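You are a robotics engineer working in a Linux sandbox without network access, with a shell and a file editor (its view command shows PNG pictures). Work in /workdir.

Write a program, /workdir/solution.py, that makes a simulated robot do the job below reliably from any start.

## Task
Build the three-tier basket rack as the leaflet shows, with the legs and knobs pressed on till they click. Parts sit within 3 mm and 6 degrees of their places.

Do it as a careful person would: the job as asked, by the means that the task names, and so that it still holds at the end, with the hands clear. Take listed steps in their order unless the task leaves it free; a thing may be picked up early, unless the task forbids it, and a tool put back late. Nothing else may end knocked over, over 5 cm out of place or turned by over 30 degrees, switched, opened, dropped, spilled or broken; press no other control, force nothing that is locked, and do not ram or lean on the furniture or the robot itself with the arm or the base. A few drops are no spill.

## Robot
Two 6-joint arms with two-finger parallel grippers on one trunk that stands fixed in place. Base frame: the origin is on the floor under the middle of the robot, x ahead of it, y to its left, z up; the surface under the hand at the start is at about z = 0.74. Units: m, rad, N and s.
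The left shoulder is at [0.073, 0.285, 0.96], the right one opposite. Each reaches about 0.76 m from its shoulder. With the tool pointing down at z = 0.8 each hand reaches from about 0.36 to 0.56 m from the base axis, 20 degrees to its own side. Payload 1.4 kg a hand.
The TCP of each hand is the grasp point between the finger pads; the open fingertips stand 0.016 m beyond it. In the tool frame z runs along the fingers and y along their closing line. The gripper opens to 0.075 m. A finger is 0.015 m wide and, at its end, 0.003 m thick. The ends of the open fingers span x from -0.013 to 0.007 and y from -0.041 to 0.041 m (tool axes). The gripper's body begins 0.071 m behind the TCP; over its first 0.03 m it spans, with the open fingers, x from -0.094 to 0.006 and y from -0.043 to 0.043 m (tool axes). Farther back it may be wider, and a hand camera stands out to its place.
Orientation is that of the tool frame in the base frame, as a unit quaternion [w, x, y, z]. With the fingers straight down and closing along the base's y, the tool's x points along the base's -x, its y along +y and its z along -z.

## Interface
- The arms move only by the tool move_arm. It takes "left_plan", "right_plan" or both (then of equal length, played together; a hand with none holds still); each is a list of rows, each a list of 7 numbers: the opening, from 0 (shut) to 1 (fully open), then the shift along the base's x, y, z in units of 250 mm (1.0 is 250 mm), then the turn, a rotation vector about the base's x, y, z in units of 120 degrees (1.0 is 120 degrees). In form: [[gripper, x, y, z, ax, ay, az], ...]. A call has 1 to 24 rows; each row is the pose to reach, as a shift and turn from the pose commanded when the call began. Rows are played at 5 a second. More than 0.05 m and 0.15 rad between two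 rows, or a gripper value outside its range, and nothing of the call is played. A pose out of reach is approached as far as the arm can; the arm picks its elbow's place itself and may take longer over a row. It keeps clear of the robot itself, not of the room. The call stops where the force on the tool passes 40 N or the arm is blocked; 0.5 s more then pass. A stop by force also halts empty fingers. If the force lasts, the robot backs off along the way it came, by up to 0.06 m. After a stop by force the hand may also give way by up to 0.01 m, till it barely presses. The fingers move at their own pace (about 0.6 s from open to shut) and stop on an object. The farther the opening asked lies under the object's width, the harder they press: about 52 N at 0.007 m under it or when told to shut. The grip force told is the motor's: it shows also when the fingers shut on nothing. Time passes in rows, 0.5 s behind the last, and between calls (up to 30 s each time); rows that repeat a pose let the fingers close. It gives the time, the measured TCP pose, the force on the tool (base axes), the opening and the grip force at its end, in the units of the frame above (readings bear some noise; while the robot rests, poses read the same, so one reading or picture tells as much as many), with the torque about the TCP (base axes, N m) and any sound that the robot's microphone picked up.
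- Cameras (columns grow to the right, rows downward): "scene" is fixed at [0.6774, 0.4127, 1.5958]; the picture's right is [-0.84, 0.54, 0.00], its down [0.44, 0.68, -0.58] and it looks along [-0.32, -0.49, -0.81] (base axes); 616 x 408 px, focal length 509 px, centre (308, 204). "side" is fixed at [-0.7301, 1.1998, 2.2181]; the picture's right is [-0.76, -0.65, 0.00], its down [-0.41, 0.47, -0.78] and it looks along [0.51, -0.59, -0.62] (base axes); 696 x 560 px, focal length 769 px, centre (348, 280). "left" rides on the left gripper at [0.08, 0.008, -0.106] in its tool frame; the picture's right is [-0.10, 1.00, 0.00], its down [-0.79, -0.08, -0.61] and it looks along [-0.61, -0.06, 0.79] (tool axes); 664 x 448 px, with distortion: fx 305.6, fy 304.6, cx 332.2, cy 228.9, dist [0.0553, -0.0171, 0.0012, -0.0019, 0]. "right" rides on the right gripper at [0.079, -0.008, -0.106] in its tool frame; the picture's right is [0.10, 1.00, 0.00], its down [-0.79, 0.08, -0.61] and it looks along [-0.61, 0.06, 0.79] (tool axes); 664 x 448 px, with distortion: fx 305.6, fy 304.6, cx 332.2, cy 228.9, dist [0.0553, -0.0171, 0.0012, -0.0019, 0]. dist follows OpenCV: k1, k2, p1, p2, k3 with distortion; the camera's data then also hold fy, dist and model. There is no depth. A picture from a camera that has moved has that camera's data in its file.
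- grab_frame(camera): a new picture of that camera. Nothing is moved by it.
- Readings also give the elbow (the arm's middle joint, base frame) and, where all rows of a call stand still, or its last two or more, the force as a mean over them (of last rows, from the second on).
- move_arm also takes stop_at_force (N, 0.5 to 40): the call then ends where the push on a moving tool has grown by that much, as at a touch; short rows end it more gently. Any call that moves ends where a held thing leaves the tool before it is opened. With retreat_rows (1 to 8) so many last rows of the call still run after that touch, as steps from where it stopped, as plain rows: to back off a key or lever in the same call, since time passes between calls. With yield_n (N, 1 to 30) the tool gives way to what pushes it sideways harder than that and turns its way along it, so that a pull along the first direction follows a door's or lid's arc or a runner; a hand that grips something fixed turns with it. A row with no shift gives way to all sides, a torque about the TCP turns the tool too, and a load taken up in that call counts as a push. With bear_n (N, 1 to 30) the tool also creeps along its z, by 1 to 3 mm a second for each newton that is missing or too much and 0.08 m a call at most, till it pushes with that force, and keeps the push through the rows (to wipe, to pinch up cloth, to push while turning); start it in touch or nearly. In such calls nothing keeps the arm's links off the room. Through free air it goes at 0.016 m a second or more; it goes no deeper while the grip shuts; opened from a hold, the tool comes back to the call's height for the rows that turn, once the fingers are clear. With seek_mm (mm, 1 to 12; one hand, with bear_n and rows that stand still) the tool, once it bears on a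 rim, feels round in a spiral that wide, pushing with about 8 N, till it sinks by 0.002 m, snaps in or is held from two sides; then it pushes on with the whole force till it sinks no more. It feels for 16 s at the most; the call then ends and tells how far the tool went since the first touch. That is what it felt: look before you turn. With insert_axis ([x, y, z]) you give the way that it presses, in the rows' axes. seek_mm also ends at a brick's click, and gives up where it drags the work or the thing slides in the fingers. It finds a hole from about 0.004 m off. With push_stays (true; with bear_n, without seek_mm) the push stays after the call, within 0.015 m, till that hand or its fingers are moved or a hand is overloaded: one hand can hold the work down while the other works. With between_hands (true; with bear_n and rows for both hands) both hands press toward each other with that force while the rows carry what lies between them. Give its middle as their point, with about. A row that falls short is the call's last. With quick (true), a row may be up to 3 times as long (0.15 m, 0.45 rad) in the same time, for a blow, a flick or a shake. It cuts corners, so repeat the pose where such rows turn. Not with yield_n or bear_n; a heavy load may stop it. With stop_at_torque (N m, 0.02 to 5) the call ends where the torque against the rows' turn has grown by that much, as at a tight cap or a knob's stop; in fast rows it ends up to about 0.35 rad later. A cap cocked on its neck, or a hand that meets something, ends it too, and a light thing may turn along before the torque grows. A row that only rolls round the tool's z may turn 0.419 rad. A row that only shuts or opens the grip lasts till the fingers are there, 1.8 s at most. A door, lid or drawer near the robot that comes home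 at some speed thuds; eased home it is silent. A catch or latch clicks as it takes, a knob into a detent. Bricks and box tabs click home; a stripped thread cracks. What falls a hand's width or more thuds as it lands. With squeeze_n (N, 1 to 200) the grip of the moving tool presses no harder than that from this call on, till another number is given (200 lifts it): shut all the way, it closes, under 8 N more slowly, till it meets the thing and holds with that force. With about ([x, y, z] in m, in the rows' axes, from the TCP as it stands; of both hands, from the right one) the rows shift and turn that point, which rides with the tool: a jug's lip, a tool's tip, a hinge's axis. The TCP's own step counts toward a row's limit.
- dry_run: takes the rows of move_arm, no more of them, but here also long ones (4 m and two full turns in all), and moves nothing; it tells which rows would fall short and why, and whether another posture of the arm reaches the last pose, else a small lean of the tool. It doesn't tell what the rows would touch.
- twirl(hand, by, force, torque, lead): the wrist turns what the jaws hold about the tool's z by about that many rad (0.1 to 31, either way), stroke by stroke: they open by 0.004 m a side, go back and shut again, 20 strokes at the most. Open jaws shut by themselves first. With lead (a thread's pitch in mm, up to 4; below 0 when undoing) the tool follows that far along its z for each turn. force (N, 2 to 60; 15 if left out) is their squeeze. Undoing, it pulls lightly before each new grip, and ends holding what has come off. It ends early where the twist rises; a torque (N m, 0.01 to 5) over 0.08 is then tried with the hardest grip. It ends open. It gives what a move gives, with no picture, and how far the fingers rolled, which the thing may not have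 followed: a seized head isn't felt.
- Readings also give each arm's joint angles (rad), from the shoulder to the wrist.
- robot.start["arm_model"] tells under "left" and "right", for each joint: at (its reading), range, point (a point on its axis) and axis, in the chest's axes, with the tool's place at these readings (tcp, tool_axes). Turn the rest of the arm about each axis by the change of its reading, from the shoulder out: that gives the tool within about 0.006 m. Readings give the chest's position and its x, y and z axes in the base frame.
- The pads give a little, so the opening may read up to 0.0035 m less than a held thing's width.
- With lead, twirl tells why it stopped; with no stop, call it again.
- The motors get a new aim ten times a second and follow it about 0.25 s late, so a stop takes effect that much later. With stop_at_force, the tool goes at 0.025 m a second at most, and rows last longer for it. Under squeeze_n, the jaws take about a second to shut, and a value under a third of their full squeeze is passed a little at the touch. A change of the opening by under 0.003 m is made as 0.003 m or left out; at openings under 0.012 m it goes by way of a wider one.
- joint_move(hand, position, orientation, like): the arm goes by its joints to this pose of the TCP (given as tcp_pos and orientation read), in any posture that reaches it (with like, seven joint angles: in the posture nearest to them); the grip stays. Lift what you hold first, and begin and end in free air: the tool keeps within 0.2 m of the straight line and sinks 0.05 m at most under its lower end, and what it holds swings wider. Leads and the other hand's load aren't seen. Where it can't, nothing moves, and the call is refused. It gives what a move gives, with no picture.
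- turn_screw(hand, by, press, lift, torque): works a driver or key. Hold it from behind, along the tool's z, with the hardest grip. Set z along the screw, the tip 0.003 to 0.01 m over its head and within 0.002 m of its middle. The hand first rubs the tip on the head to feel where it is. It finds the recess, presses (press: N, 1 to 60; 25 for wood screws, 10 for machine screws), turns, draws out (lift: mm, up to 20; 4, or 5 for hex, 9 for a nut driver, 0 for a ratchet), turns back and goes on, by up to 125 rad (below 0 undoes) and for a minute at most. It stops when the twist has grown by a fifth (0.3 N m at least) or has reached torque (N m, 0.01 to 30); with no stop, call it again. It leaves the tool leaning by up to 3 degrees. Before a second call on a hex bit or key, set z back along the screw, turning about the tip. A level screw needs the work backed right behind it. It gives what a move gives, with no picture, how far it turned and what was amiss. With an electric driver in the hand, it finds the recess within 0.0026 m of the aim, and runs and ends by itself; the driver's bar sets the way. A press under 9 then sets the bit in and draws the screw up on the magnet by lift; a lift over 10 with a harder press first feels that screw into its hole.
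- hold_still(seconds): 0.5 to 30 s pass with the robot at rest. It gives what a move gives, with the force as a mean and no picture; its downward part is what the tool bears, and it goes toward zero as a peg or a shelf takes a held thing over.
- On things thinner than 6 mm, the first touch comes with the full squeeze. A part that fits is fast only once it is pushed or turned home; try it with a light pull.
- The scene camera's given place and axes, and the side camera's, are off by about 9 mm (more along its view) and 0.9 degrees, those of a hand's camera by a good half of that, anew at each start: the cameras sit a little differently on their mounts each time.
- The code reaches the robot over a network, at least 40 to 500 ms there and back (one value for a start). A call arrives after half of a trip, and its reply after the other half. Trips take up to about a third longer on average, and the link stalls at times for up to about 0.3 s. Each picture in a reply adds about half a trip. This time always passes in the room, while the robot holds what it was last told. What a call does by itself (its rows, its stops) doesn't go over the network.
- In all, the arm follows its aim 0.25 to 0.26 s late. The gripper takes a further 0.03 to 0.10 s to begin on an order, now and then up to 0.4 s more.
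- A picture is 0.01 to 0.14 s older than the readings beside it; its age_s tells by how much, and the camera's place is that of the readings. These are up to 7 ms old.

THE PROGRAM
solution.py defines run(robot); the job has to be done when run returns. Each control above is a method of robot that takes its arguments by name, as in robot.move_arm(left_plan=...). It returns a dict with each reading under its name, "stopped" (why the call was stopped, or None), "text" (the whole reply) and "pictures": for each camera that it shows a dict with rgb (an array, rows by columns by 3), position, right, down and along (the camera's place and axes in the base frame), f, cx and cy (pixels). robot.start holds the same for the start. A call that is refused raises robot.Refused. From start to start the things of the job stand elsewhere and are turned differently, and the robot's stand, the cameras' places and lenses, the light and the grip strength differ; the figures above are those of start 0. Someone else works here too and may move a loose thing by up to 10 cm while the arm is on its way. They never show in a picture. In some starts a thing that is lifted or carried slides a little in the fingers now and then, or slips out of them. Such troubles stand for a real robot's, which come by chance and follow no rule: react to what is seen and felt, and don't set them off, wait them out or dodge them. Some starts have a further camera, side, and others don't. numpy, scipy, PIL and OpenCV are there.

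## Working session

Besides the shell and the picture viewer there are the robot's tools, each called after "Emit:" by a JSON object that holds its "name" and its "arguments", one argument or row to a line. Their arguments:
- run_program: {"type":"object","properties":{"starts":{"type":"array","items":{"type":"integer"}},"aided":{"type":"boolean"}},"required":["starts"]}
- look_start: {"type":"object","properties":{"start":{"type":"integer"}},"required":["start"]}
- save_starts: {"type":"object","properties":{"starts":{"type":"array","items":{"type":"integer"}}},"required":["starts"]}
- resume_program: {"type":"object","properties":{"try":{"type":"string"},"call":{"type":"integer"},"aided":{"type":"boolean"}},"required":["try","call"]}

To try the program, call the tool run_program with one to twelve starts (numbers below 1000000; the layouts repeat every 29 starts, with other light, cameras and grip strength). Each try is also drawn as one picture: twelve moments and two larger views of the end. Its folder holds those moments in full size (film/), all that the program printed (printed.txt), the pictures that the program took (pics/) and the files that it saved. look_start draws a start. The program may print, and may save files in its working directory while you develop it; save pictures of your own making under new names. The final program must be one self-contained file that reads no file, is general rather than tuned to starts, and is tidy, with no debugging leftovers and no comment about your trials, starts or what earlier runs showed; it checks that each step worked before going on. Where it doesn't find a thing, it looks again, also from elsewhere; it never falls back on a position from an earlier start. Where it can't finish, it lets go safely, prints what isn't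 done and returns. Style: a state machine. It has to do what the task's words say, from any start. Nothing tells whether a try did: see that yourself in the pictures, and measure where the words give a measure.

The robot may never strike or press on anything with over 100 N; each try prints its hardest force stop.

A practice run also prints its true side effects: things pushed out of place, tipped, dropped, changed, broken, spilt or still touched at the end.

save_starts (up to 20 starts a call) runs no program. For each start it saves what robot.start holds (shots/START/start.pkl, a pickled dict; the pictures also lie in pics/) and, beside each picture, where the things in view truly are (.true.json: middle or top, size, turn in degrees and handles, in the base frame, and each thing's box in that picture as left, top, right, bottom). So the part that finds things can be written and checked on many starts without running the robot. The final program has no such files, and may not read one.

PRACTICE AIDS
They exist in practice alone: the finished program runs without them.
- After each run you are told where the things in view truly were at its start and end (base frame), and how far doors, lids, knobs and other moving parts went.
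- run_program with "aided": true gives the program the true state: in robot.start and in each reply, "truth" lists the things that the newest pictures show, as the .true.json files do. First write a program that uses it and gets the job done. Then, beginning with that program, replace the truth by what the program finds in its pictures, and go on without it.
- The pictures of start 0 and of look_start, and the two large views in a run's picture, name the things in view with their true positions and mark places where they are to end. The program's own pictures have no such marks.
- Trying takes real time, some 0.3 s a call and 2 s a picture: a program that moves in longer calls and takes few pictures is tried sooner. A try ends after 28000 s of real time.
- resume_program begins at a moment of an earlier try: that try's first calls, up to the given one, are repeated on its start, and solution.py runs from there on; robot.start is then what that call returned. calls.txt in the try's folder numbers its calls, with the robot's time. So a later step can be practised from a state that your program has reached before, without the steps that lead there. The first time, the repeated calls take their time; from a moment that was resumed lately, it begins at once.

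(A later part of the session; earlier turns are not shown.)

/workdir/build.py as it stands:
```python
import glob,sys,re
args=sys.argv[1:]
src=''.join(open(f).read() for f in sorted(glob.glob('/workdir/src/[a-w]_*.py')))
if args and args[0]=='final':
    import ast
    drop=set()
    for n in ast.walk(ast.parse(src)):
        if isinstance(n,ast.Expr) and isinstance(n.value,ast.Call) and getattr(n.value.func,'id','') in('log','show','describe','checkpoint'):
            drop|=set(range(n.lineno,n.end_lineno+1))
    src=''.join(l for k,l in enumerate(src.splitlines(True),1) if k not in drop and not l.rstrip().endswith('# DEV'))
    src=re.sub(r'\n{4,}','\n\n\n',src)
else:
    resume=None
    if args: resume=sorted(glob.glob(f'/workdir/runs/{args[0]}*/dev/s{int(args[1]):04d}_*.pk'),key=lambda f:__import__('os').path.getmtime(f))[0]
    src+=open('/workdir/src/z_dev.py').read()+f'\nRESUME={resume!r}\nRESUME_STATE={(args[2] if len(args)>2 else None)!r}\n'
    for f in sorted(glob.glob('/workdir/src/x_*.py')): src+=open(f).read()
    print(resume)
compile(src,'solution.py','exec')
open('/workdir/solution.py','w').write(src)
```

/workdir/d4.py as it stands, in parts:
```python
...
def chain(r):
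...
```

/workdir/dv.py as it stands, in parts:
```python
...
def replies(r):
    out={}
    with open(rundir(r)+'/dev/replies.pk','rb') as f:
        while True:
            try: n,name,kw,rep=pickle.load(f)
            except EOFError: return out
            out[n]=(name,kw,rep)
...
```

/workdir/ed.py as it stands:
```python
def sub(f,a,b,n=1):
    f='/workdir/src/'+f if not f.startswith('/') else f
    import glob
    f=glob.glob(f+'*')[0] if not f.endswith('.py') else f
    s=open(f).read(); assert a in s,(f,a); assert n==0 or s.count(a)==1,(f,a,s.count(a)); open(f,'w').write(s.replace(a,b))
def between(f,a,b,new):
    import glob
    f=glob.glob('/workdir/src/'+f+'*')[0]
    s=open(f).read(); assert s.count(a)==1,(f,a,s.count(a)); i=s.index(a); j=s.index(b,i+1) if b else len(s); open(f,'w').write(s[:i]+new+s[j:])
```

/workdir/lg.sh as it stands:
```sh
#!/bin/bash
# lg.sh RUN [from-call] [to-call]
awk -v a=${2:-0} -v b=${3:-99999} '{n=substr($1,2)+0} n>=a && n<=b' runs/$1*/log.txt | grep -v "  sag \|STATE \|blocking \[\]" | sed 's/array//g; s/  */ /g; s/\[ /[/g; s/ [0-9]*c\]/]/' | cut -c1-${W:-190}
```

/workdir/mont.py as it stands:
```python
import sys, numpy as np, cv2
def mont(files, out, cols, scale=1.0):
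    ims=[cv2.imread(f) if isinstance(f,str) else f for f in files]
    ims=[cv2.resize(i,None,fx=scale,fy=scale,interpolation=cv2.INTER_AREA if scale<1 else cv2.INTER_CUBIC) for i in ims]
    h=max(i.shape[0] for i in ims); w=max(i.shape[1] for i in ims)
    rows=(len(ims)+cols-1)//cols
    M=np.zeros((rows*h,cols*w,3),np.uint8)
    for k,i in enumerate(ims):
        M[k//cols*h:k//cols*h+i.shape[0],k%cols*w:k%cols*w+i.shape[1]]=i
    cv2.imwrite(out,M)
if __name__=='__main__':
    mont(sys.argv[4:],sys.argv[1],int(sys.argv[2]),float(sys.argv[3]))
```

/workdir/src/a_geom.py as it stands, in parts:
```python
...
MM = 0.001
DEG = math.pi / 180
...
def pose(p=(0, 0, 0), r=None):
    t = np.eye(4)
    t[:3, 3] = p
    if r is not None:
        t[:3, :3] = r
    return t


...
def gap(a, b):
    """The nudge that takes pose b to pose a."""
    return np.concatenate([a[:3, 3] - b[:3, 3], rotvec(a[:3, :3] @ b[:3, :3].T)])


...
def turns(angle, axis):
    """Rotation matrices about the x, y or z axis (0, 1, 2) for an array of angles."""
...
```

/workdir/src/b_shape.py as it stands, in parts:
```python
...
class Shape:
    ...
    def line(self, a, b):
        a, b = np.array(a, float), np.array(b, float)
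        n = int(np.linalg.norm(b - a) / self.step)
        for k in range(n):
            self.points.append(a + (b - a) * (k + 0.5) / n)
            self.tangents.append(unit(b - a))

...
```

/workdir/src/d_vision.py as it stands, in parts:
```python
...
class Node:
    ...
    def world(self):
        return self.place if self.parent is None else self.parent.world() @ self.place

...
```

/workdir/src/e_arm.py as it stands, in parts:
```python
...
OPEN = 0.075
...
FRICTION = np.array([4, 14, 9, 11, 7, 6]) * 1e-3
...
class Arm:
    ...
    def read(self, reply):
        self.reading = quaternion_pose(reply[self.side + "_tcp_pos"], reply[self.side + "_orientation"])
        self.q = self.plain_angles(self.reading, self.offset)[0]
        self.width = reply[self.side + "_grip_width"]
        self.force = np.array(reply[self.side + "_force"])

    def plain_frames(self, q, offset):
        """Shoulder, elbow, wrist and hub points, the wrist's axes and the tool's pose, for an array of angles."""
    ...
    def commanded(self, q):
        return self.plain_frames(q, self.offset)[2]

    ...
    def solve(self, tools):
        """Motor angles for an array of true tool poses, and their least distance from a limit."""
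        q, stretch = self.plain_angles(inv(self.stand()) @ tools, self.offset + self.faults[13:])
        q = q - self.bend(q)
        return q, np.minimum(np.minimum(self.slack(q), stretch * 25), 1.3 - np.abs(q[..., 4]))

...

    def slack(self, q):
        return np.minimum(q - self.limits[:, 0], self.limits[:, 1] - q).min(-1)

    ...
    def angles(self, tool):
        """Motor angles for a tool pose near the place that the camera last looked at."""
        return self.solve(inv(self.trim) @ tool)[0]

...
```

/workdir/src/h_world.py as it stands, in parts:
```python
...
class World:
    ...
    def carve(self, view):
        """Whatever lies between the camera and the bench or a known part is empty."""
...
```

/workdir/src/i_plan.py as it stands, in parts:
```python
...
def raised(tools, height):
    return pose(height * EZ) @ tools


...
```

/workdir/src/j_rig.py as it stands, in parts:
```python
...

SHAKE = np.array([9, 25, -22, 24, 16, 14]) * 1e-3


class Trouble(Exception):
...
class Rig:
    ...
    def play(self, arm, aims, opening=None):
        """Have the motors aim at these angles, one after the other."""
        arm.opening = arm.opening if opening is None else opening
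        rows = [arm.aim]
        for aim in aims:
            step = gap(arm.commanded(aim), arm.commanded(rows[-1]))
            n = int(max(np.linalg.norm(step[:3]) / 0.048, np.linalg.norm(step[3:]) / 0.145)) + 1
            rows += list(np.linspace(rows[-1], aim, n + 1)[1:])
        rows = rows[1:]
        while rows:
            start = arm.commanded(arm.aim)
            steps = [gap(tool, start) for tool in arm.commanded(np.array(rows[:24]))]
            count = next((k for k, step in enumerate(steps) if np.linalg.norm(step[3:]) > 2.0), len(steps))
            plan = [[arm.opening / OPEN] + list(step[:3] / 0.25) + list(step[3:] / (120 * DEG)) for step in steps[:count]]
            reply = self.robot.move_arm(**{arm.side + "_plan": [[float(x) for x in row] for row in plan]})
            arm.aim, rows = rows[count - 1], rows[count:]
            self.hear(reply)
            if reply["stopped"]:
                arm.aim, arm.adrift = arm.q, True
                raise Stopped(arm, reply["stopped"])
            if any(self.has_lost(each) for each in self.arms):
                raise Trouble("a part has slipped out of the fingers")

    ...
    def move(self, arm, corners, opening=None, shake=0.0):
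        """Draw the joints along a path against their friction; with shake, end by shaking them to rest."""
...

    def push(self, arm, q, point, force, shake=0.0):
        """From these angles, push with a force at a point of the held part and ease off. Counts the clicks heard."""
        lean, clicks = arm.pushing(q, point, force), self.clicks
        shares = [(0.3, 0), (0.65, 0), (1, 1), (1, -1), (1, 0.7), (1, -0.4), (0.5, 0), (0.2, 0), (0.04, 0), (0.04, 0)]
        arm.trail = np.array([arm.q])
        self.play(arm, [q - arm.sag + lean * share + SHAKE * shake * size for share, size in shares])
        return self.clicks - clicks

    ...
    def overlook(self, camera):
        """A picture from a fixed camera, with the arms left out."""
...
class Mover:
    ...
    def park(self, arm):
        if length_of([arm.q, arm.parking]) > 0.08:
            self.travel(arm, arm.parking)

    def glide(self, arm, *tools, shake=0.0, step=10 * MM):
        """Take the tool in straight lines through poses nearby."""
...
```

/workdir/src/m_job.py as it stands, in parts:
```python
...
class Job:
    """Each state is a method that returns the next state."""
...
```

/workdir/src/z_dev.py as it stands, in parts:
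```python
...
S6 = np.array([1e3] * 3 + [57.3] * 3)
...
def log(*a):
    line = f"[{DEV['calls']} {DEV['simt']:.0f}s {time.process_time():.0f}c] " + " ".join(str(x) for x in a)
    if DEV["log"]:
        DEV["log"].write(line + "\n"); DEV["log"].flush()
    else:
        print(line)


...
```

View /workdir/tmp/a.png

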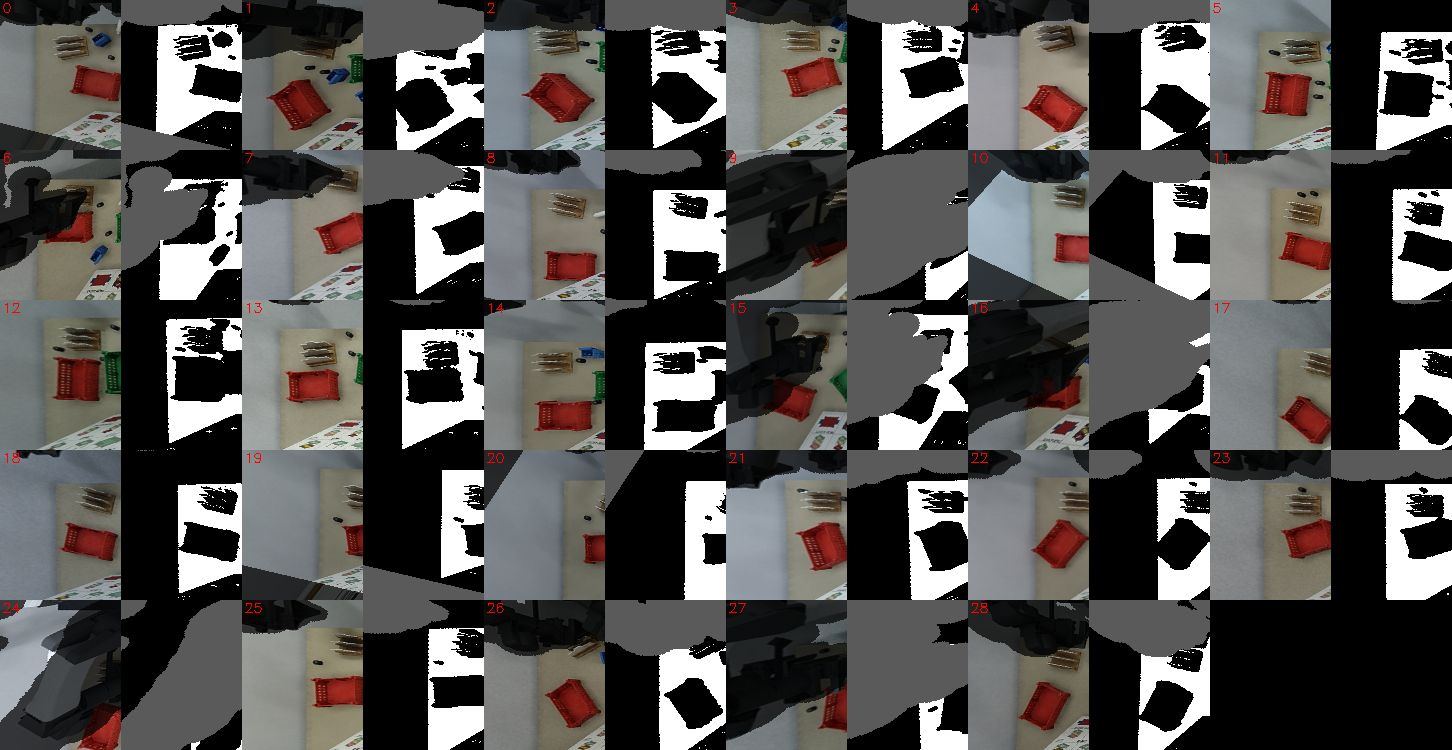

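```bash
cd /workdir && cat >> dv.py <<'E'
def scatter(pts,xr,yr,title='',size=(330,230)):
    im=np.full((size[1],size[0],3),255,np.uint8); P=lambda x,y:(int((x-xr[0])/(xr[1]-xr[0])*size[0]),int((yr[1]-y)/(yr[1]-yr[0])*size[1]))
    for y in np.linspace(*yr,7)[1:-1]: cv2.line(im,P(xr[0],y),P(xr[1],y),(225,225,225),1); cv2.putText(im,f'{y:.3g}',P(xr[0],y),0,.35,(0,0,0),1)
    for x in np.linspace(*xr,5)[1:-1]: cv2.putText(im,f'{x:.2g}',(P(x,0)[0],size[1]-3),0,.35,(0,0,0),1)
    C=dict(r=(0,0,255),b=(255,0,0),g=(0,160,0),y=(0,200,220),k=(0,0,0))
    for x,y,c,m in pts: cv2.drawMarker(im,P(x,y),C[c],cv2.MARKER_DIAMOND if m else cv2.MARKER_TILTED_CROSS,6,1)
    cv2.putText(im,title,(40,12),0,.4,(0,0,0),1); cv2.rectangle(im,(0,0),(size[0]-1,size[1]-1),(0,0,0),1); return im
E
cat > d5.py <<'E'
import sys; runs=sys.argv[1:]
exec(open('d4.py').read().split("if __name__")[0])
cols=[]
for c,r in enumerate(runs):
    D=chain(r); S={1:[],2:[],3:[]}
    for d in D:
        if d['F'][2]>4: continue
        pts,w,tool=d['a'].plain_frames(d['q'],d['a'].offset); rad=lambda p:np.hypot(*(p-d['a'].foot)[:2])
        com=(pts[3]*2+tool[:3,3])/3
        for j in(1,2,3):
            lever=rad(com)-rad(pts[j-1])
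            A=d['aims'][:,j]; e=(d['q'][j]-A[-1])*1e3; steps=np.diff(A)
            shaken=len(A)>4 and (np.sign(steps[-4:][1:])!=np.sign(steps[-4:][:-1])).all()
            if shaken: col='g' if len(A)>9 and (np.sign(steps[-8:][1:])!=np.sign(steps[-8:][:-1])).all() else 'y'
            elif abs(d['q'][j]-d['q0'][j])>0.008 and ((steps>=-1e-3).all() or (steps<=1e-3).all()): col='r' if d['q'][j]>d['q0'][j] else 'b'
            else: continue
            S[j].append((lever,e,col,d['s']=='left'))
    cols.append(np.vstack([scatter(S[j],[(0.1,0.65),(0.1,0.45),(-0.05,0.17)][j-1],(-30,30),f'{r} j{j}') for j in S]))
cv2.imwrite('tmp/a.png',np.hstack(cols))
E
python3 d5.py 014_start0 014_start3 014_start17 011_start0
```

```text
(no output)
```

View /workdir/tmp/a.png

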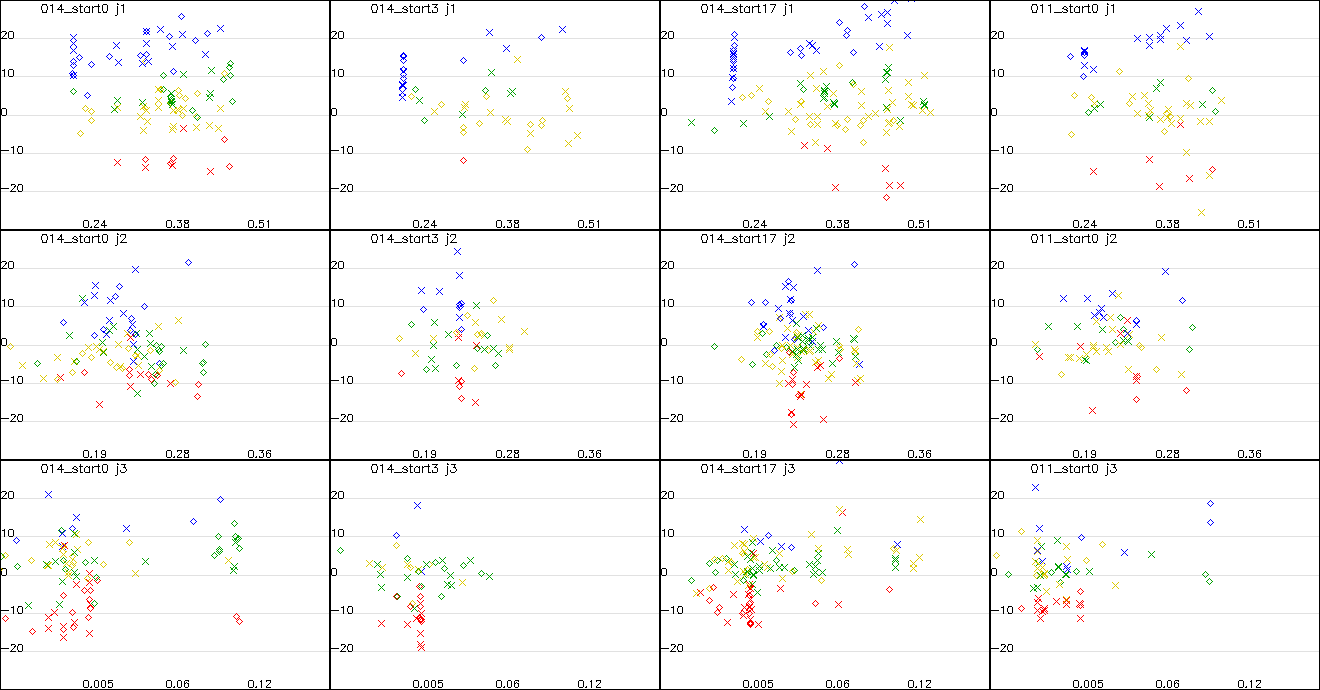

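```bash
cd /workdir && python3 - <<'E'
from ed import *
sub('j_','''        arm.opening = arm.opening if opening is None else opening
''','''        arm.opening = min(arm.opening if opening is None else opening, OPEN)
''')
sub('e_','''    def slack(self, q):''','''    def friction(self, q):
        """How far beyond a joint its motor must aim before it moves; the shoulder's grows with the reach."""
        reach = np.linalg.norm((self.plain_frames(q, self.offset)[0][3] - self.foot)[:2])
        return FRICTION + [0, 0.03 * (reach - 0.33), 0, 0, 0, 0]

    def slack(self, q):''')
sub('j_','''    def push(self, arm''','''    def creep(self, arm, q):
        """Work each joint up to an angle nearby, aiming farther beyond it as long as it sticks."""
        friction, stuck = arm.friction(q), np.zeros(6)
        for _ in range(7):
            error, before = q - arm.q, arm.q
            off, way = np.abs(error) > CLOSE, np.sign(error)
            log("   creep", error * 1e3, (arm.aim + arm.sag - arm.q) * 1e3)
            if not off.any():
                break
            lead = np.maximum((arm.aim + arm.sag - arm.q) * way + 0.2 * friction * stuck, 0.7 * friction)
            self.play(arm, [np.where(off, q + way * lead, arm.q) - arm.sag])
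            stuck = np.abs(arm.q - before) < 0.0005

    def push(self, arm''')
sub('j_','''SHAKE = np.array([9, 25, -22, 24, 16, 14]) * 1e-3
''','''SHAKE = np.array([9, 25, -22, 24, 16, 14]) * 1e-3
CLOSE = np.array([0.8, 2, 1.5, 1.5, 1.5, 2.5]) * 1e-3
''')
E
cat > src/x_creep.py <<'E'


def x_survey(self):
    rig = self.rig
    self.world.carve(rig.overlook("scene"))
    for arm in rig.arms[::-1]: self.mover.park(arm)
    arm = rig.arms[0]
    for x, y, z, tilt in ((0.5, 0.05, 0.9, 10), (0.40, 0.0, 0.88, 30), (0.5, -0.1, 0.9, 55), (0.36, 0.1, 0.98, 20)):
        az = math.atan2(y - arm.foot[1], x - arm.foot[0])
        tool = pose((x, y, z), turns(az, 2) @ turns(math.pi - tilt * DEG, 1))
        rig.move(arm, [arm.angles(raised(tool, 0.03))], shake=0.75)
        for k in range(2):
            q = arm.angles(tool)
            self.mover.glide(arm, tool, shake=1.0)
            log("shaken", gap(arm.node.place, tool) * S6)
            rig.creep(arm, q)
            log("crept", gap(arm.node.place, tool) * S6)
            for d in (4, 8):
                self.mover.glide(arm, raised(tool, -d * MM), step=2 * MM)
                log("down", d, gap(arm.node.place, tool) * S6)
            self.mover.glide(arm, raised(tool, 0.01))
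    raise SystemExit
Job.survey = x_survey
E
python3 build.py
```

```text
None
```

Emit:
{"name": "run_program", "arguments": {
  "starts": [17]
}}

```text
start 17: the program ran to its end; ended at 39 s after 24 calls; force stops 0; side effects: none; picture: runs/015_start17/film.png
truly, at the start (base frame, m): rack basket middle [0.661, -0.063, 0.767], turned 92.0 degrees; basket divider middle [0.44, -0.342, 0.771], turned -103.0 degrees; rack basket middle [0.685, 0.174, 0.767], turned -178.0 degrees; basket divider middle [0.475, -0.35, 0.771], turned -103.0 degrees; rack basket middle [0.752, -0.393, 0.767], turned -129.0 degrees; basket divider middle [0.51, -0.359, 0.771], turned -103.0 degrees; cutlery cup middle [0.53, 0.155, 0.762], turned -58.0 degrees; cutlery cup middle [0.512, -0.217, 0.762], turned 173.0 degrees; rack leg middle [0.464, 0.421, 0.75], turned 114.0 degrees; rack leg middle [0.577, 0.308, 0.75], turned 27.0 degrees; rack leg middle [0.4, 0.177, 0.75], turned 75.0 degrees; rack leg middle [0.482, 0.28, 0.75], turned 135.0 degrees; rack leg middle [0.46, -0.035, 0.75], turned 159.0 degrees; rack leg middle [0.441, 0.353, 0.75], turned -178.0 degrees; rack leg middle [0.656, 0.357, 0.75], turned -91.0 degrees; rack leg middle [0.482, -0.127, 0.75], turned -52.0 degrees
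truly, at the end (base frame, m): rack basket middle [0.661, -0.063, 0.767], turned 92.0 degrees; basket divider middle [0.44, -0.342, 0.771], turned -103.0 degrees; rack basket middle [0.685, 0.174, 0.767], turned -178.0 degrees; basket divider middle [0.475, -0.35, 0.771], turned -103.0 degrees; rack basket middle [0.752, -0.393, 0.767], turned -129.0 degrees; basket divider middle [0.51, -0.359, 0.771], turned -103.0 degrees; cutlery cup middle [0.53, 0.155, 0.762], turned -58.0 degrees; cutlery cup middle [0.512, -0.217, 0.762], turned 173.0 degrees; rack leg middle [0.464, 0.421, 0.75], turned 114.0 degrees; rack leg middle [0.577, 0.308, 0.75], turned 27.0 degrees; rack leg middle [0.4, 0.177, 0.75], turned 75.0 degrees; rack leg middle [0.482, 0.28, 0.75], turned 135.0 degrees; rack leg middle [0.46, -0.035, 0.75], turned 159.0 degrees; rack leg middle [0.441, 0.353, 0.75], turned -178.0 degrees; rack leg middle [0.656, 0.357, 0.75], turned -91.0 degrees; rack leg middle [0.482, -0.127, 0.75], turned -52.0 degrees
h[-1]] * (shake > 0)) - arm.sag, opening)
    ~~~~~~~~~^^^^^^^^^^^^^^^^^^^^^^^^^^^^^^^^^^^^^^^^^^^^^^^^^^^^^^^^^^^^^^^^^^^
  File "solution.py", line 1580, in play
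    reply = self.robot.move_arm(**{arm.side + "_plan": [[float(x) for x in row] for row in plan]})
  File "solution.py", line 2557, in call
    reply = getattr(self.robot, name)(**kw)
           ~~~~~~~~~~~~^^
Refused: row 1 steps farther than a row can; nothing moved

calls 24 sim 38.4 cpu 1 real 34
```

```bash
cd /workdir && ./lg.sh 015_start17 | head -70
```

```text
[5 13s] shaken [-2.93 0.51 7.81 -0.67 -1.21 -0.01]
[5 13s] creep [1.94 50.3 -61.85 36.09 0.62 1.8 ] [1.94 50.3 -61.85 36.09 0.62 1.8 ]
[6 14s] creep [-1.73 2.17 0. -0.61 0.58 2.97] [1.07 52.47 -61.85 35.47 -0.04 1.17]
[7 16s] creep [-0.49 -20.9 -13.35 9.59 -2.42 -1.48] [-3.29 31.57 -13.35 10.21 -3. 2.72]
[8 16s] creep [-1.72 31.64 -72.49 30.24 -0.85 -0.83] [-1.23 17.93 -85.84 40.44 -5.75 0.65]
[9 17s] creep [2.46 44.49 -75.2 40.47 0.69 -1.1 ] [-0.34 62.41 -161.04 80.92 1.55 -0.27]
[10 18s] creep [0.77 66.51 -136.94 67.65 1.37 -0.94] [3.57 128.93 -297.98 148.57 0.68 0.16]
[11 20s] creep [0.67 127.95 -266.3 136.08 -0.57 -0.88] [-0.1 256.88 -564.29 284.65 -1.94 0.06]
[12 21s] crept [-19.26 10.93 -7.69 -0.3 -0.25 0.01]
[13 24s] down 4 [-2.9 1.71 -2.38 -0.19 -0.28 0.02]
[14 26s] down 8 [0.1 -0.07 -5.36 -0.44 -0.8 0.02]
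[16 30s] shaken [-2.13 1.37 -1.02 -0.36 -0.47 0.01]
[16 30s] creep [-0.74 1.59 0. 8.76 -1.46 -0.22] [-0.74 1.59 0. 8.76 -1.46 -0.22]
[17 31s] creep [-0.9 66.47 -119.39 58.91 -0.57 -0.48] [-0.16 64.89 -119.39 67.67 0.89 -0.26]
[18 32s] creep [-0.75 55.52 -156.07 71.43 -1.37 0.61] [-3.55 120.4 -275.46 139.1 -0.79 1.09]
[19 33s] creep [-0.82 128.87 -272.17 138.99 -1.12 0.11] [-0.07 249.27 -547.63 278.09 0.25 -0.5 ]
[20 34s] creep [-0.19 267.08 -547.16 282.22 -1.47 0.29] [-2.99 516.35 -1094.79 560.31 -0.35 0.18]
[21 35s] creep [-2.05 534.92 -1090. 565.42 -1.69 -1.51] [-1.86 1051.27 -2184.79 1125.73 -0.23 -1.8 ]
[22 37s] creep [1.46 1030.67 -2174.49 1142.97 2. -0.31] [-1.34 2081.94 -4359.28 2268.7 -2.9 1.2 ]
[23 38s] crept [-280.81 158.88 -127.16 -0.03 -0.2 -0.2 ]
[24 38s] Traceback (most recent call last):
 File "solution.py", line 2584, in run
 job.run(state)
 ~~~~~~~^^^^^^^
 File "solution.py", line 2397, in run
 state = state()
 File "solution.py", line 2611, in x_survey
 self.mover.glide(arm, raised(tool, -d * MM), step=2 * MM)
 ~~~~~~~~~~~~~~~~^^^^^^^^^^^^^^^^^^^^^^^^^^^^^^^^^^^^^^^^^
 File "solution.py", line 1718, in glide
 self.rig.move(arm, path, shake=shake)
 ~~~~~~~~~~~~~^^^^^^^^^^^^^^^^^^^^^^^^
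 File "solution.py", line 1623, in move
 self.play(arm, np.(aims + [path[-1]] * (shake > 0)) - arm.sag, opening)
 ~~~~~~~~~^^^^^^^^^^^^^^^^^^^^^^^^^^^^^^^^^^^^^^^^^^^^^^^^^^^^^^^^^^^^^^^^^^^
 File "solution.py", line 1580, in play
 reply = self.robot.move_arm(**{arm.side + "_plan": [[float(x) for x in row] for row in plan]})
 File "solution.py", line 2557, in call
 reply = getattr(self.robot, name)(**kw)
 ~~~~~~~~~~~~^^
Refused: row 1 steps farther than a row can; nothing moved
```

```bash
cd /workdir && python3 - <<'E'
from ed import *
sub('j_','''            lead = np.maximum((arm.aim + arm.sag - arm.q) * way + 0.2 * friction * stuck, 0.7 * friction)
''','''            lead = np.clip((arm.aim + arm.sag - arm.q) * way + 0.2 * friction * stuck, 0.7 * friction, 2.5 * friction)
''')
sub('/workdir/src/x_creep.py','(0.5, 0.05, 0.9, 10)','(0.5, 0.1, 0.9, 15)')
sub('/workdir/src/x_creep.py','''        rig.move(arm, [arm.angles(raised''','''        log(arm.solve(tool))
        rig.move(arm, [arm.angles(raised''')
E
python3 build.py
```

```text
None
```

Emit:
{"name": "run_program", "arguments": {
  "starts": [17]
}}

```text
start 17: the program ran to its end; ended at 137 s after 95 calls; force stops 0; side effects: none; picture: runs/016_start17/film.png
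truly, at the start (base frame, m): rack basket middle [0.661, -0.063, 0.767], turned 92.0 degrees; basket divider middle [0.44, -0.342, 0.771], turned -103.0 degrees; rack basket middle [0.685, 0.174, 0.767], turned -178.0 degrees; basket divider middle [0.475, -0.35, 0.771], turned -103.0 degrees; rack basket middle [0.752, -0.393, 0.767], turned -129.0 degrees; basket divider middle [0.51, -0.359, 0.771], turned -103.0 degrees; cutlery cup middle [0.53, 0.155, 0.762], turned -58.0 degrees; cutlery cup middle [0.512, -0.217, 0.762], turned 173.0 degrees; rack leg middle [0.464, 0.421, 0.75], turned 114.0 degrees; rack leg middle [0.577, 0.308, 0.75], turned 27.0 degrees; rack leg middle [0.4, 0.177, 0.75], turned 75.0 degrees; rack leg middle [0.482, 0.28, 0.75], turned 135.0 degrees; rack leg middle [0.46, -0.035, 0.75], turned 159.0 degrees; rack leg middle [0.441, 0.353, 0.75], turned -178.0 degrees; rack leg middle [0.656, 0.357, 0.75], turned -91.0 degrees; rack leg middle [0.482, -0.127, 0.75], turned -52.0 degrees
truly, at the end (base frame, m): rack basket middle [0.661, -0.063, 0.767], turned 92.0 degrees; basket divider middle [0.44, -0.342, 0.771], turned -103.0 degrees; rack basket middle [0.685, 0.174, 0.767], turned -178.0 degrees; basket divider middle [0.475, -0.35, 0.771], turned -103.0 degrees; rack basket middle [0.752, -0.393, 0.767], turned -129.0 degrees; basket divider middle [0.51, -0.359, 0.771], turned -103.0 degrees; cutlery cup middle [0.53, 0.155, 0.762], turned -58.0 degrees; cutlery cup middle [0.512, -0.217, 0.762], turned 173.0 degrees; rack leg middle [0.464, 0.421, 0.75], turned 114.0 degrees; rack leg middle [0.577, 0.308, 0.75], turned 27.0 degrees; rack leg middle [0.4, 0.177, 0.75], turned 75.0 degrees; rack leg middle [0.482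, 0.28, 0.75], turned 135.0 degrees; rack leg middle [0.46, -0.035, 0.75], turned 159.0 degrees; rack leg middle [0.441, 0.353, 0.75], turned -178.0 degrees; rack leg middle [0.656, 0.357, 0.75], turned -91.0 degrees; rack leg middle [0.482, -0.127, 0.75], turned -52.0 degrees
calls 95 sim 136.4 cpu 1 real 117
```

```bash
cd /workdir && ./lg.sh 016_start17 | sed 's/\(\.[0-9]\)[0-9]/\1/g' | head -100
```

```text
[3 6s] (([-0.4, 0.8, 0.7, 1.3, 0.0, -0. ]), np.float64(0.4345158839007605))
[5 14s] shaken [0.3 -0.9 3.0 -0.2 -0.3 -0.0]
[5 14s] creep [0.6 5.1 2.4 -0.6 -2.5 0.0] [0.6 5.1 2.4 -0.6 -2.5 0.0]
[6 15s] creep [1.1 6.4 -3. 3.5 -2.4 0.5 ] [0.4 19.4 3.3 4.1 -7.3 0.4]
[7 16s] creep [-1.5 -10.1 12.7 -10.6 0.3 1.8] [1.2 9.2 6.4 -2.9 -8.3 1.3]
[8 17s] creep [2.2 -4.8 6.4 1.4 -2.9 1.7] [-0.5 -17.8 12.9 -6.2 -3.3 -0.0]
[9 18s] creep [-1.0 -6.8 7.6 -2.5 -0.2 2.3] [1.7 -24.7 20.5 -4.0 -5.1 0.6]
[10 19s] creep [2.3 0.7 -5.0 3.0 -1.8 1.6] [-0.4 -24.0 15.5 -4.6 -1.6 -0.7]
[11 20s] creep [-0.7 1.8 -8.1 4.5 -0.1 2.7] [2.0 1.1 -14.4 12.2 -5.0 1.0]
[12 21s] crept [1.8 0.0 5.1 -0.4 -0.2 0.1]
[13 22s] down 4 [-0.1 -0.0 -7.4 -0.1 0.0 0.0]
[14 24s] down 8 [0.0 -0.3 -7.9 -0.0 -0.1 -0.0]
[16 28s] shaken [-0.3 1.1 -2.8 0.0 0.2 0.1]
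[16 28s] creep [-2.2 -0.9 -9.3 6.6 -0.9 1.2] [-2.2 -0.9 -9.3 6.6 -0.9 1.2]
[17 29s] creep [3.0 0.5 -2.8 2.5 0.6 1.9] [0.2 1.5 -12.1 10.2 1.6 0.7]
[18 30s] creep [-2.7 1.4 1.8 1.8 -3.0 2.7 ] [0.1 0.9 -10.3 12.1 -3.7 0.7]
[19 31s] creep [0.8 1.6 1. -4.3 -0.5 -1.9] [-1.9 0.1 7.3 7.7 -5.4 2.2]
[20 32s] creep [-2.6 -0.3 0.2 6.7 -0.9 0.5] [0.1 -1.9 -0.7 -0.9 -0.4 2.4]
[21 34s] creep [2.5 0.2 -1.7 3.6 0.7 -0.4] [-0.2 0.6 -1.9 11.3 1.6 -0.9]
[22 34s] creep [-1.8 -0.2 1.5 -5.1 -1.0 -0.2] [0.9 -0.4 -4.7 6.1 -1.8 0.2]
[23 36s] crept [0.1 -1.3 0.6 -0.1 -0.2 -0.1]
[24 37s] down 4 [1. 0.2 -5.6 -0.0 -0.2 0.0]
[25 38s] down 8 [-0.0 -1.0 -8.6 -0. -0.1 -0.1]
[26 40s] (([-0.7, 0.4, 1.4, 0.6, 0.0, -0. ]), np.float64(1.08906431236609))
[28 46s] shaken [-0.5 1.4 -1.8 0.0 0.3 0.1]
[28 46s] creep [-2.7 -1.0 -4.5 0.5 -2.6 1.6] [-2.7 -1.0 -4.5 0.5 -2.6 1.6]
[29 47s] creep [-1.6 -0.7 -5.3 2.2 0.4 1.9] [-4.4 0.3 -11.6 1.6 -4.4 0.3]
[30 48s] creep [-0.7 -0.2 -4.0 0.3 0.8 2.7] [-5.2 0.5 -15.7 8.0 0.4 0.7]
[31 49s] creep [-4.2 -0.0 5.3 0.5 -3.7 -0.1] [-3.4 0.2 -10.3 0.1 -4.6 4.0]
[32 50s] creep [-3.4 -0.3 -5.4 6.7 -1.1 -0.0] [-6.8 -0.3 0.8 6.2 -6. 0.0]
[33 52s] creep [1.6 -0.6 -4. 2.7 1.6 0.3] [-5.1 -0.3 -10.3 10.4 2.7 0.4]
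[34 52s] creep [-2.1 -1.3 -1.6 1.8 -1.6 -0.6] [0.6 -0.6 -11.9 12.3 3.2 -1.0]
[35 54s] crept [-0.3 -0.2 -0.3 -0.0 -0.0 -0.0]
[36 55s] down 4 [1.5 -1.2 -2.7 -0.3 -0.4 0.0]
[37 56s] down 8 [1.1 -0.4 -7.2 -0.2 -0.3 0.0]
[39 60s] shaken [0.3 0.6 0.8 -0.2 -0.2 0.0]
[39 60s] creep [-1.8 5.5 -6.5 6.4 -1.4 -1.0] [-1.8 5.5 -6.5 6.4 -1.4 -1.0]
[40 61s] creep [1.1 4.3 -5. 4.1 -1.1 -0.1] [-1.6 15.8 -11.5 11.8 0.3 0.9]
[41 62s] creep [-4.2 -1.5 0.7 -2.3 -2.6 0.2] [-1.4 14.2 -10.7 9.4 -1.5 0.4 ]
[42 63s] creep [0.1 -1.4 1.3 10.1 -1.5 -1.7] [-2.6 0.1 0.5 2.4 -6.4 -1.9]
[43 64s] creep [-0.6 -2.8 3.0 2.6 -0.1 -2.1] [-0.7 -1.4 1.7 10.3 -6.6 -0.4]
[44 65s] creep [-1.2 -0.3 -6.2 3.5 -2.3 -1.4] [-0.6 -11.7 0.0 13.8 -2.1 0.6]
[45 66s] creep [-1.2 -0.7 -6.9 4.5 -2.3 -1.4] [-4.0 -0.4 -13.2 18.4 -7.2 0. ]
[46 67s] crept [-1.2 0.8 -0.4 0.3 0.3 -0.1 ]
[47 69s] down 4 [0.9 -0.1 -3.4 -0.2 -0.2 0.0]
[48 70s] down 8 [1.1 -0.9 -6.5 -0.3 -0.4 -0.1]
[49 71s] (([-0.7, 0.6, 1.2, 0.2, 0.0, -0.0]), np.float64(1.23305369862575))
[51 78s] shaken [-0.0 0.2 -0.6 -0.0 -0.0 -0.2]
[51 78s] creep [-1.1 0.4 -4.5 5.7 -4.0 -3.0] [-1.1 0.4 -4.5 5.7 -4.0 -3.0]
[52 79s] creep [0.4 1.6 -4.3 -1.6 0.7 -0.3] [-2.3 1.1 -10.6 6.0 -4.1 -4.5]
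[53 80s] creep [-1.2 0.5 4.2 10.2 0. -0.5] [-1.6 -1.0 -8.2 2.5 -0.7 -0.1]
[54 81s] creep [-0.0 2.0 1.1 2.1 -1.0 -1.5 ] [-2.8 1.4 7.4 9.8 -1.0 -0.9]
[55 82s] creep [-2.1 0.6 0.0 4.5 -2.7 -2.6] [-2.0 13.7 -1.1 14.4 -1.6 -1.1]
[56 83s] creep [1.0 0.1 2.1 -11.4 1.9 0.4] [-1.7 -0.5 2.0 2.9 -2.9 -3.7]
[57 84s] creep [0.4 0.3 1.7 -6.3 0.8 -0.3] [3.2 0.1 8.0 -14.0 5.7 -0.7]
[58 85s] crept [0.6 0.9 0.2 0.0 0.1 0.0]
[59 87s] down 4 [0.5 -0.4 -1.8 -0.4 -0.5 -0.0]
[60 88s] down 8 [1.8 1.1 -4.8 -0.3 -0.3 0.1]
[62 92s] shaken [0.7 -0.2 2.7 -0.3 -0.1 0.0]
[62 92s] creep [-1.1 3.8 0.4 2.3 -1.8 2.0] [-1.1 3.8 0.4 2.3 -1.8 2.0]
[63 93s] creep [-0.3 2.5 2.2 -2.5 -3. 2.1] [-3.1 15.5 1.8 5.1 -7.9 0.1 ]
[64 94s] creep [-0.5 3.6 -9.5 10.3 2.3 1.3] [-0.1 19.2 -3.2 2.6 -5.5 -0.8]
[65 95s] creep [1.0 1.7 -9.3 7.5 1.7 1.8] [1.5 20.9 -15.6 15.2 6.6 0.5]
[66 96s] creep [-1.7 3.2 -1.7 2.6 -2.6 2.7] [1.1 1.4 -19.1 17.9 4.0 0.8]
[67 97s] creep [1.4 1.9 10.3 -6.6 1.1 1.0] [-1.3 15. -8.8 11.3 -3.8 5.2]
[68 98s] creep [-2.3 1.9 -1.4 9.8 -0.6 2.4 ] [0.4 -0.0 4.8 2.1 -1.7 1.3]
[69 99s] crept [-0.3 -0.8 1.0 -0.2 -0.0 0.1]
[70 101s] down 4 [1.0 0.1 -0.7 -0.6 -0.3 -0.0]
[71 102s] down 8 [0.6 -1.3 -2.8 -0.4 -0.5 0.0]
[72 104s] (([-0.5, 0.1, 1.3, 1.2, 0.0, 0. ]), np.float64(0.536094715304589))
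[74 111s] shaken [0.2 0.7 -1.3 -0.0 0.0 0.0]
[74 111s] creep [-2.4 0.8 -6.4 5.9 -1.2 -0.6] [-2.4 0.8 -6.4 5.9 -1.2 -0.6]
[75 112s] creep [0.3 0.6 -5.4 5. -0.6 0.1] [-2.4 -0.1 -11.9 12.7 0.6 0.7]
[76 113s] creep [-0.6 0.2 -5.4 2.9 0.7 0.8] [-0.9 -0.3 -17.3 15.6 1.3 0.7]
[77 114s] creep [-1.2 2.0 3.0 0.8 0.9 0.2] [-0.5 1.7 -16.1 16.5 0.1 -0.5]
[78 115s] creep [3.2 -0.2 -2.6 4.6 2.4 -0.0] [0.4 9.9 3.6 3.7 1.5 -0.2]
[79 116s] creep [-2.9 1.6 -3.8 5.1 -2.3 1.0] [-0.1 1.8 -10.1 12.8 2.5 1.0]
[80 117s] creep [-1.2 1.2 -3.0 -0.4 0.5 0.3] [-4. -0.3 -13.2 14.6 -4.3 -0.6]
[81 118s] crept [0.0 -0.9 0.3 -0.2 -0.1 -0.0]
[82 120s] down 4 [0.8 -0.1 -4.9 -0.2 -0.2 0.0]
[83 121s] down 8 [-0.3 -0.0 -9.5 -0.0 0.0 0.0]
[85 125s] shaken [-0.2 0.2 -0.2 -0.3 -0.0 0.0]
[85 125s] creep [-2.1 4.1 -6.6 5.7 -4.3 0.3 ] [-2.1 4.1 -6.6 5.7 -4.3 0.3 ]
[86 126s] creep [0.1 1.3 -3.8 2.8 -0.3 1.8] [-2.6 11.4 -10.5 10.5 -5.2 1.5]
[87 127s] creep [-0.9 2.2 5.5 -4.5 -3.9 1.3] [-1.1 0.9 -4.9 6.0 -3.5 -0.4]
[88 128s] creep [-0.8 3.7 1.3 1.4 -0.8 0.9] [-3.6 13.9 7.6 -6.2 -5.7 -0.4]
[89 129s] creep [1.0 0.6 3.8 -2.3 0.2 0.7] [-3.4 14.5 2.5 -3.7 1.1 -0.1]
[90 130s] creep [-4.1 1.8 3.0 -0.2 -2.2 -0.1] [-1.3 1.2 9.3 -7.9 -2.4 -0.8]
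[91 131s] creep [-4.4 2.6 -12.2 5.3 -0.6 -0.1] [-7.2 0.7 -2.9 5.5 -5.5 -0. ]
[92 132s] crept [-1.3 0.2 -1.9 0.1 0.1 -0.1]
[93 134s] down 4 [1.4 0.0 -4.0 -0.2 -0.1 0.1]
[94 135s] down 8 [0.6 -0.1 -7.9 -0.2 -0.1 0.0]
```

```bash
cd /workdir && python3 - <<'E'
import sys; sys.argv=sys.argv[:1]
exec(open('d4.py').read().split("if __name__")[0])
np.set_printoptions(precision=1,floatmode='fixed')
D=chain('016_start17'); R=replies('016_start17')
for d in D:
    if 16<=d['n']<=23 or 86<=d['n']<=92:
        rep=R[d['n']][2]; J=np.array(rep['left_joint angles']); a=d['a']
        e=gap(a.commanded(d['q']),a.commanded(d['aims'][-1]))*S6
        print(d['n'],J*1e3,d['q']*1e3,'cmd-err',e,'step',gap(a.commanded(d['aims'][-1]),a.commanded(d['aims'][0]))[:3]*1e3)
E
```

```text
16 [ 422.0  819.0    0.0 1005.0 1065.0 1564.0    2.0] [-422.9  818.9  763.0 1305.8    6.9   -1.3] cmd-err [-1.1  1.5 -4.0  0.2  0.6  0.2] step [ 0.8 -0.9 -7.6]
17 [ 428.0  817.0    0.0  998.0 1068.0 1564.0    2.0] [-428.2  817.4  756.5 1309.9    5.3   -2.0] cmd-err [-1.1  0.6 -3.6  0.2  0.3  0.1] step [-0.3 -1.6  1.9]
18 [ 422.0  817.0    0.0  991.0 1072.0 1564.0    2.0] [-422.4  816.5  751.8 1310.6    9.1   -2.7] cmd-err [-0.6 -0.5 -3.3 -0.1  0.3 -0.0] step [1.4 2.6 1.4]
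19 [ 428.0  817.0    0.0  993.0 1077.0 1566.0    0.0] [-426.0  816.4  752.7 1316.8    6.5    2.0] cmd-err [ 2.5 -1.2  1.0 -0.5 -0.3  0.2] step [-5.2  0.4 -4.6]
20 [ 422.0  817.0    0.0  998.0 1063.0 1564.0    0.0] [-422.5  818.3  753.4 1305.7    6.9   -0.5] cmd-err [-1.4  0.3 -2.3  0.2  0.6  0.1] step [ 6.7 -1.2  2.4]
21 [ 428.0  817.0    0.0  997.0 1068.0 1566.0    0.0] [-427.7  817.7  755.4 1308.8    5.3    0.4] cmd-err [ 1.5 -0.2 -1.2  0.0 -0.2 -0.0] step [-4.9 -1.0 -1.4]
22 [ 424.0  817.0    0.0  993.0 1077.0 1564.0   -2.0] [-423.3  818.2  752.1 1317.6    7.1    0.2] cmd-err [-0.8 -0.5 -2.5  0.0  0.3 -0.1] step [1.8 2.5 1.9]
23 [ 428.0  817.0    0.0  995.0 1070.0 1564.0    0.0] [-427.4  816.0  755.0 1308.6    6.9    0.5] cmd-err [-0.3  0.5  1.1  0.1  0.2  0.0] step [ 0.1 -3.4 -3.3]
86 [ 585.0  185.0    0.0 1632.0  977.0 1562.0    0.0] [-583.7  185.4 1389.8 1219.4    9.2   -0.2] cmd-err [-0.6  0.4  0.6 -0.4 -0.1  0.1] step [-0.2 -0.1 -1.8]
87 [ 583.0  183.0    0.0 1623.0  984.0 1559.0    0.0] [-582.5  184.4 1380.3 1226.8   12.8    0.3] cmd-err [-0.3  0.0 -1.6 -0.0  0.3 -0.0] step [0.0 0.0 4.9]
88 [ 583.0  185.0    0.0 1623.0  983.0 1560.0    0.0] [-582.6  182.9 1384.6 1220.8    9.7    0.7] cmd-err [-0.1  0.6  6.0 -0.5 -0.3  0.1] step [ 0.4 -0.4 -8.1]
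89 [ 585.0  185.0    0.0 1623.0  983.0 1560.0    0.0] [-584.6  186.1 1382.1 1224.6    8.6    0.9] cmd-err [-0.1  1.8  4.8 -0.2 -0.4  0.2] step [-0.5 -1.5  0.7]
90 [ 579.0  185.0    0.0 1623.0  983.0 1560.0   -2.0] [-579.4  184.8 1382.8 1222.5   11.1    1.8] cmd-err [-0.1  0.2  2.1  0.0  0.2 -0.0] step [1.1 2.7 3.0]
91 [ 579.0  185.0    0.0 1637.0  977.0 1560.0   -2.0] [-579.1  184.1 1398.2 1217.0    9.5    1.8] cmd-err [ 1.0  1.3 -1.1 -0.2  0.3  0.3] step [-2.9  0.5 -0.8]
92 [ 585.0  185.0    0.0 1635.0  979.0 1560.0   -2.0] [-585.3  186.0 1393.9 1219.3    8.5    2.1] cmd-err [ 0.0  2.9 -0.8  0.0 -0.1  0.4] step [ 0.3 -3.5  0.2]
```

```bash
cd /workdir && rm src/x_creep.py && python3 - <<'E'
from ed import *
between('j_','    def creep(self, arm, q):','    def push(self, arm','')
sub('j_','CLOSE = np.array([0.8, 2, 1.5, 1.5, 1.5, 2.5]) * 1e-3\n','')
exec(open('dv.py').read())
import glob
a=cv2.imread('runs/014_start3/dev/v0090_3.jpg'); b=cv2.imread(sorted(glob.glob('runs/014_start0/dev/v0197*'))[0])
cv2.imwrite('tmp/a.jpg',cv2.resize(np.hstack([a,b]),None,fx=.85,fy=.85,interpolation=cv2.INTER_AREA))
E
```

```text
(no output)
```

View /workdir/tmp/a.jpg

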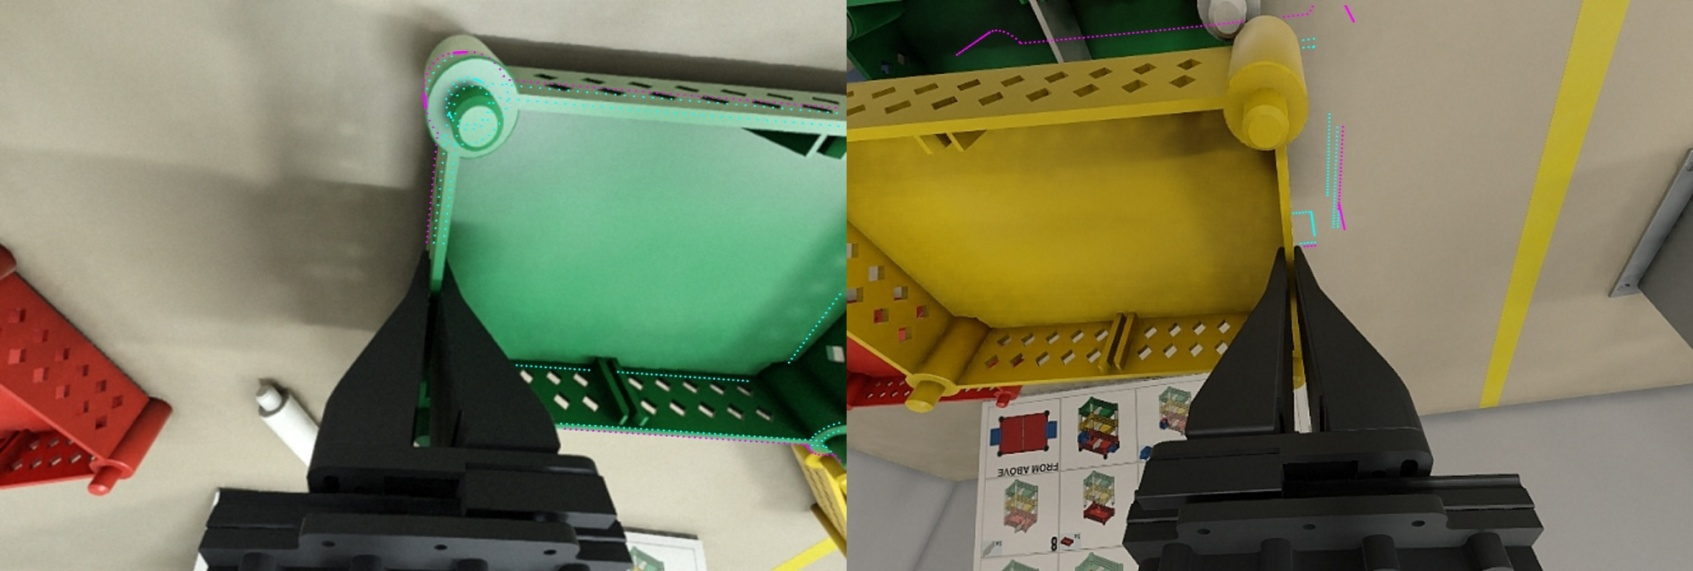

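```bash
cd /workdir && python3 - <<'E'
import cv2,glob,numpy as np
f=lambda r,n:cv2.imread(sorted(glob.glob(f'runs/{r}/dev/v{n:04d}*'))[-1])
im=np.vstack([np.hstack([f('014_start17',221),f('014_start17',163)]),np.hstack([f('014_start17',151),f('014_start17',175)])])
cv2.imwrite('tmp/a.jpg',cv2.resize(im,None,fx=.8,fy=.8,interpolation=cv2.INTER_AREA))
E
```

```text
(no output)
```

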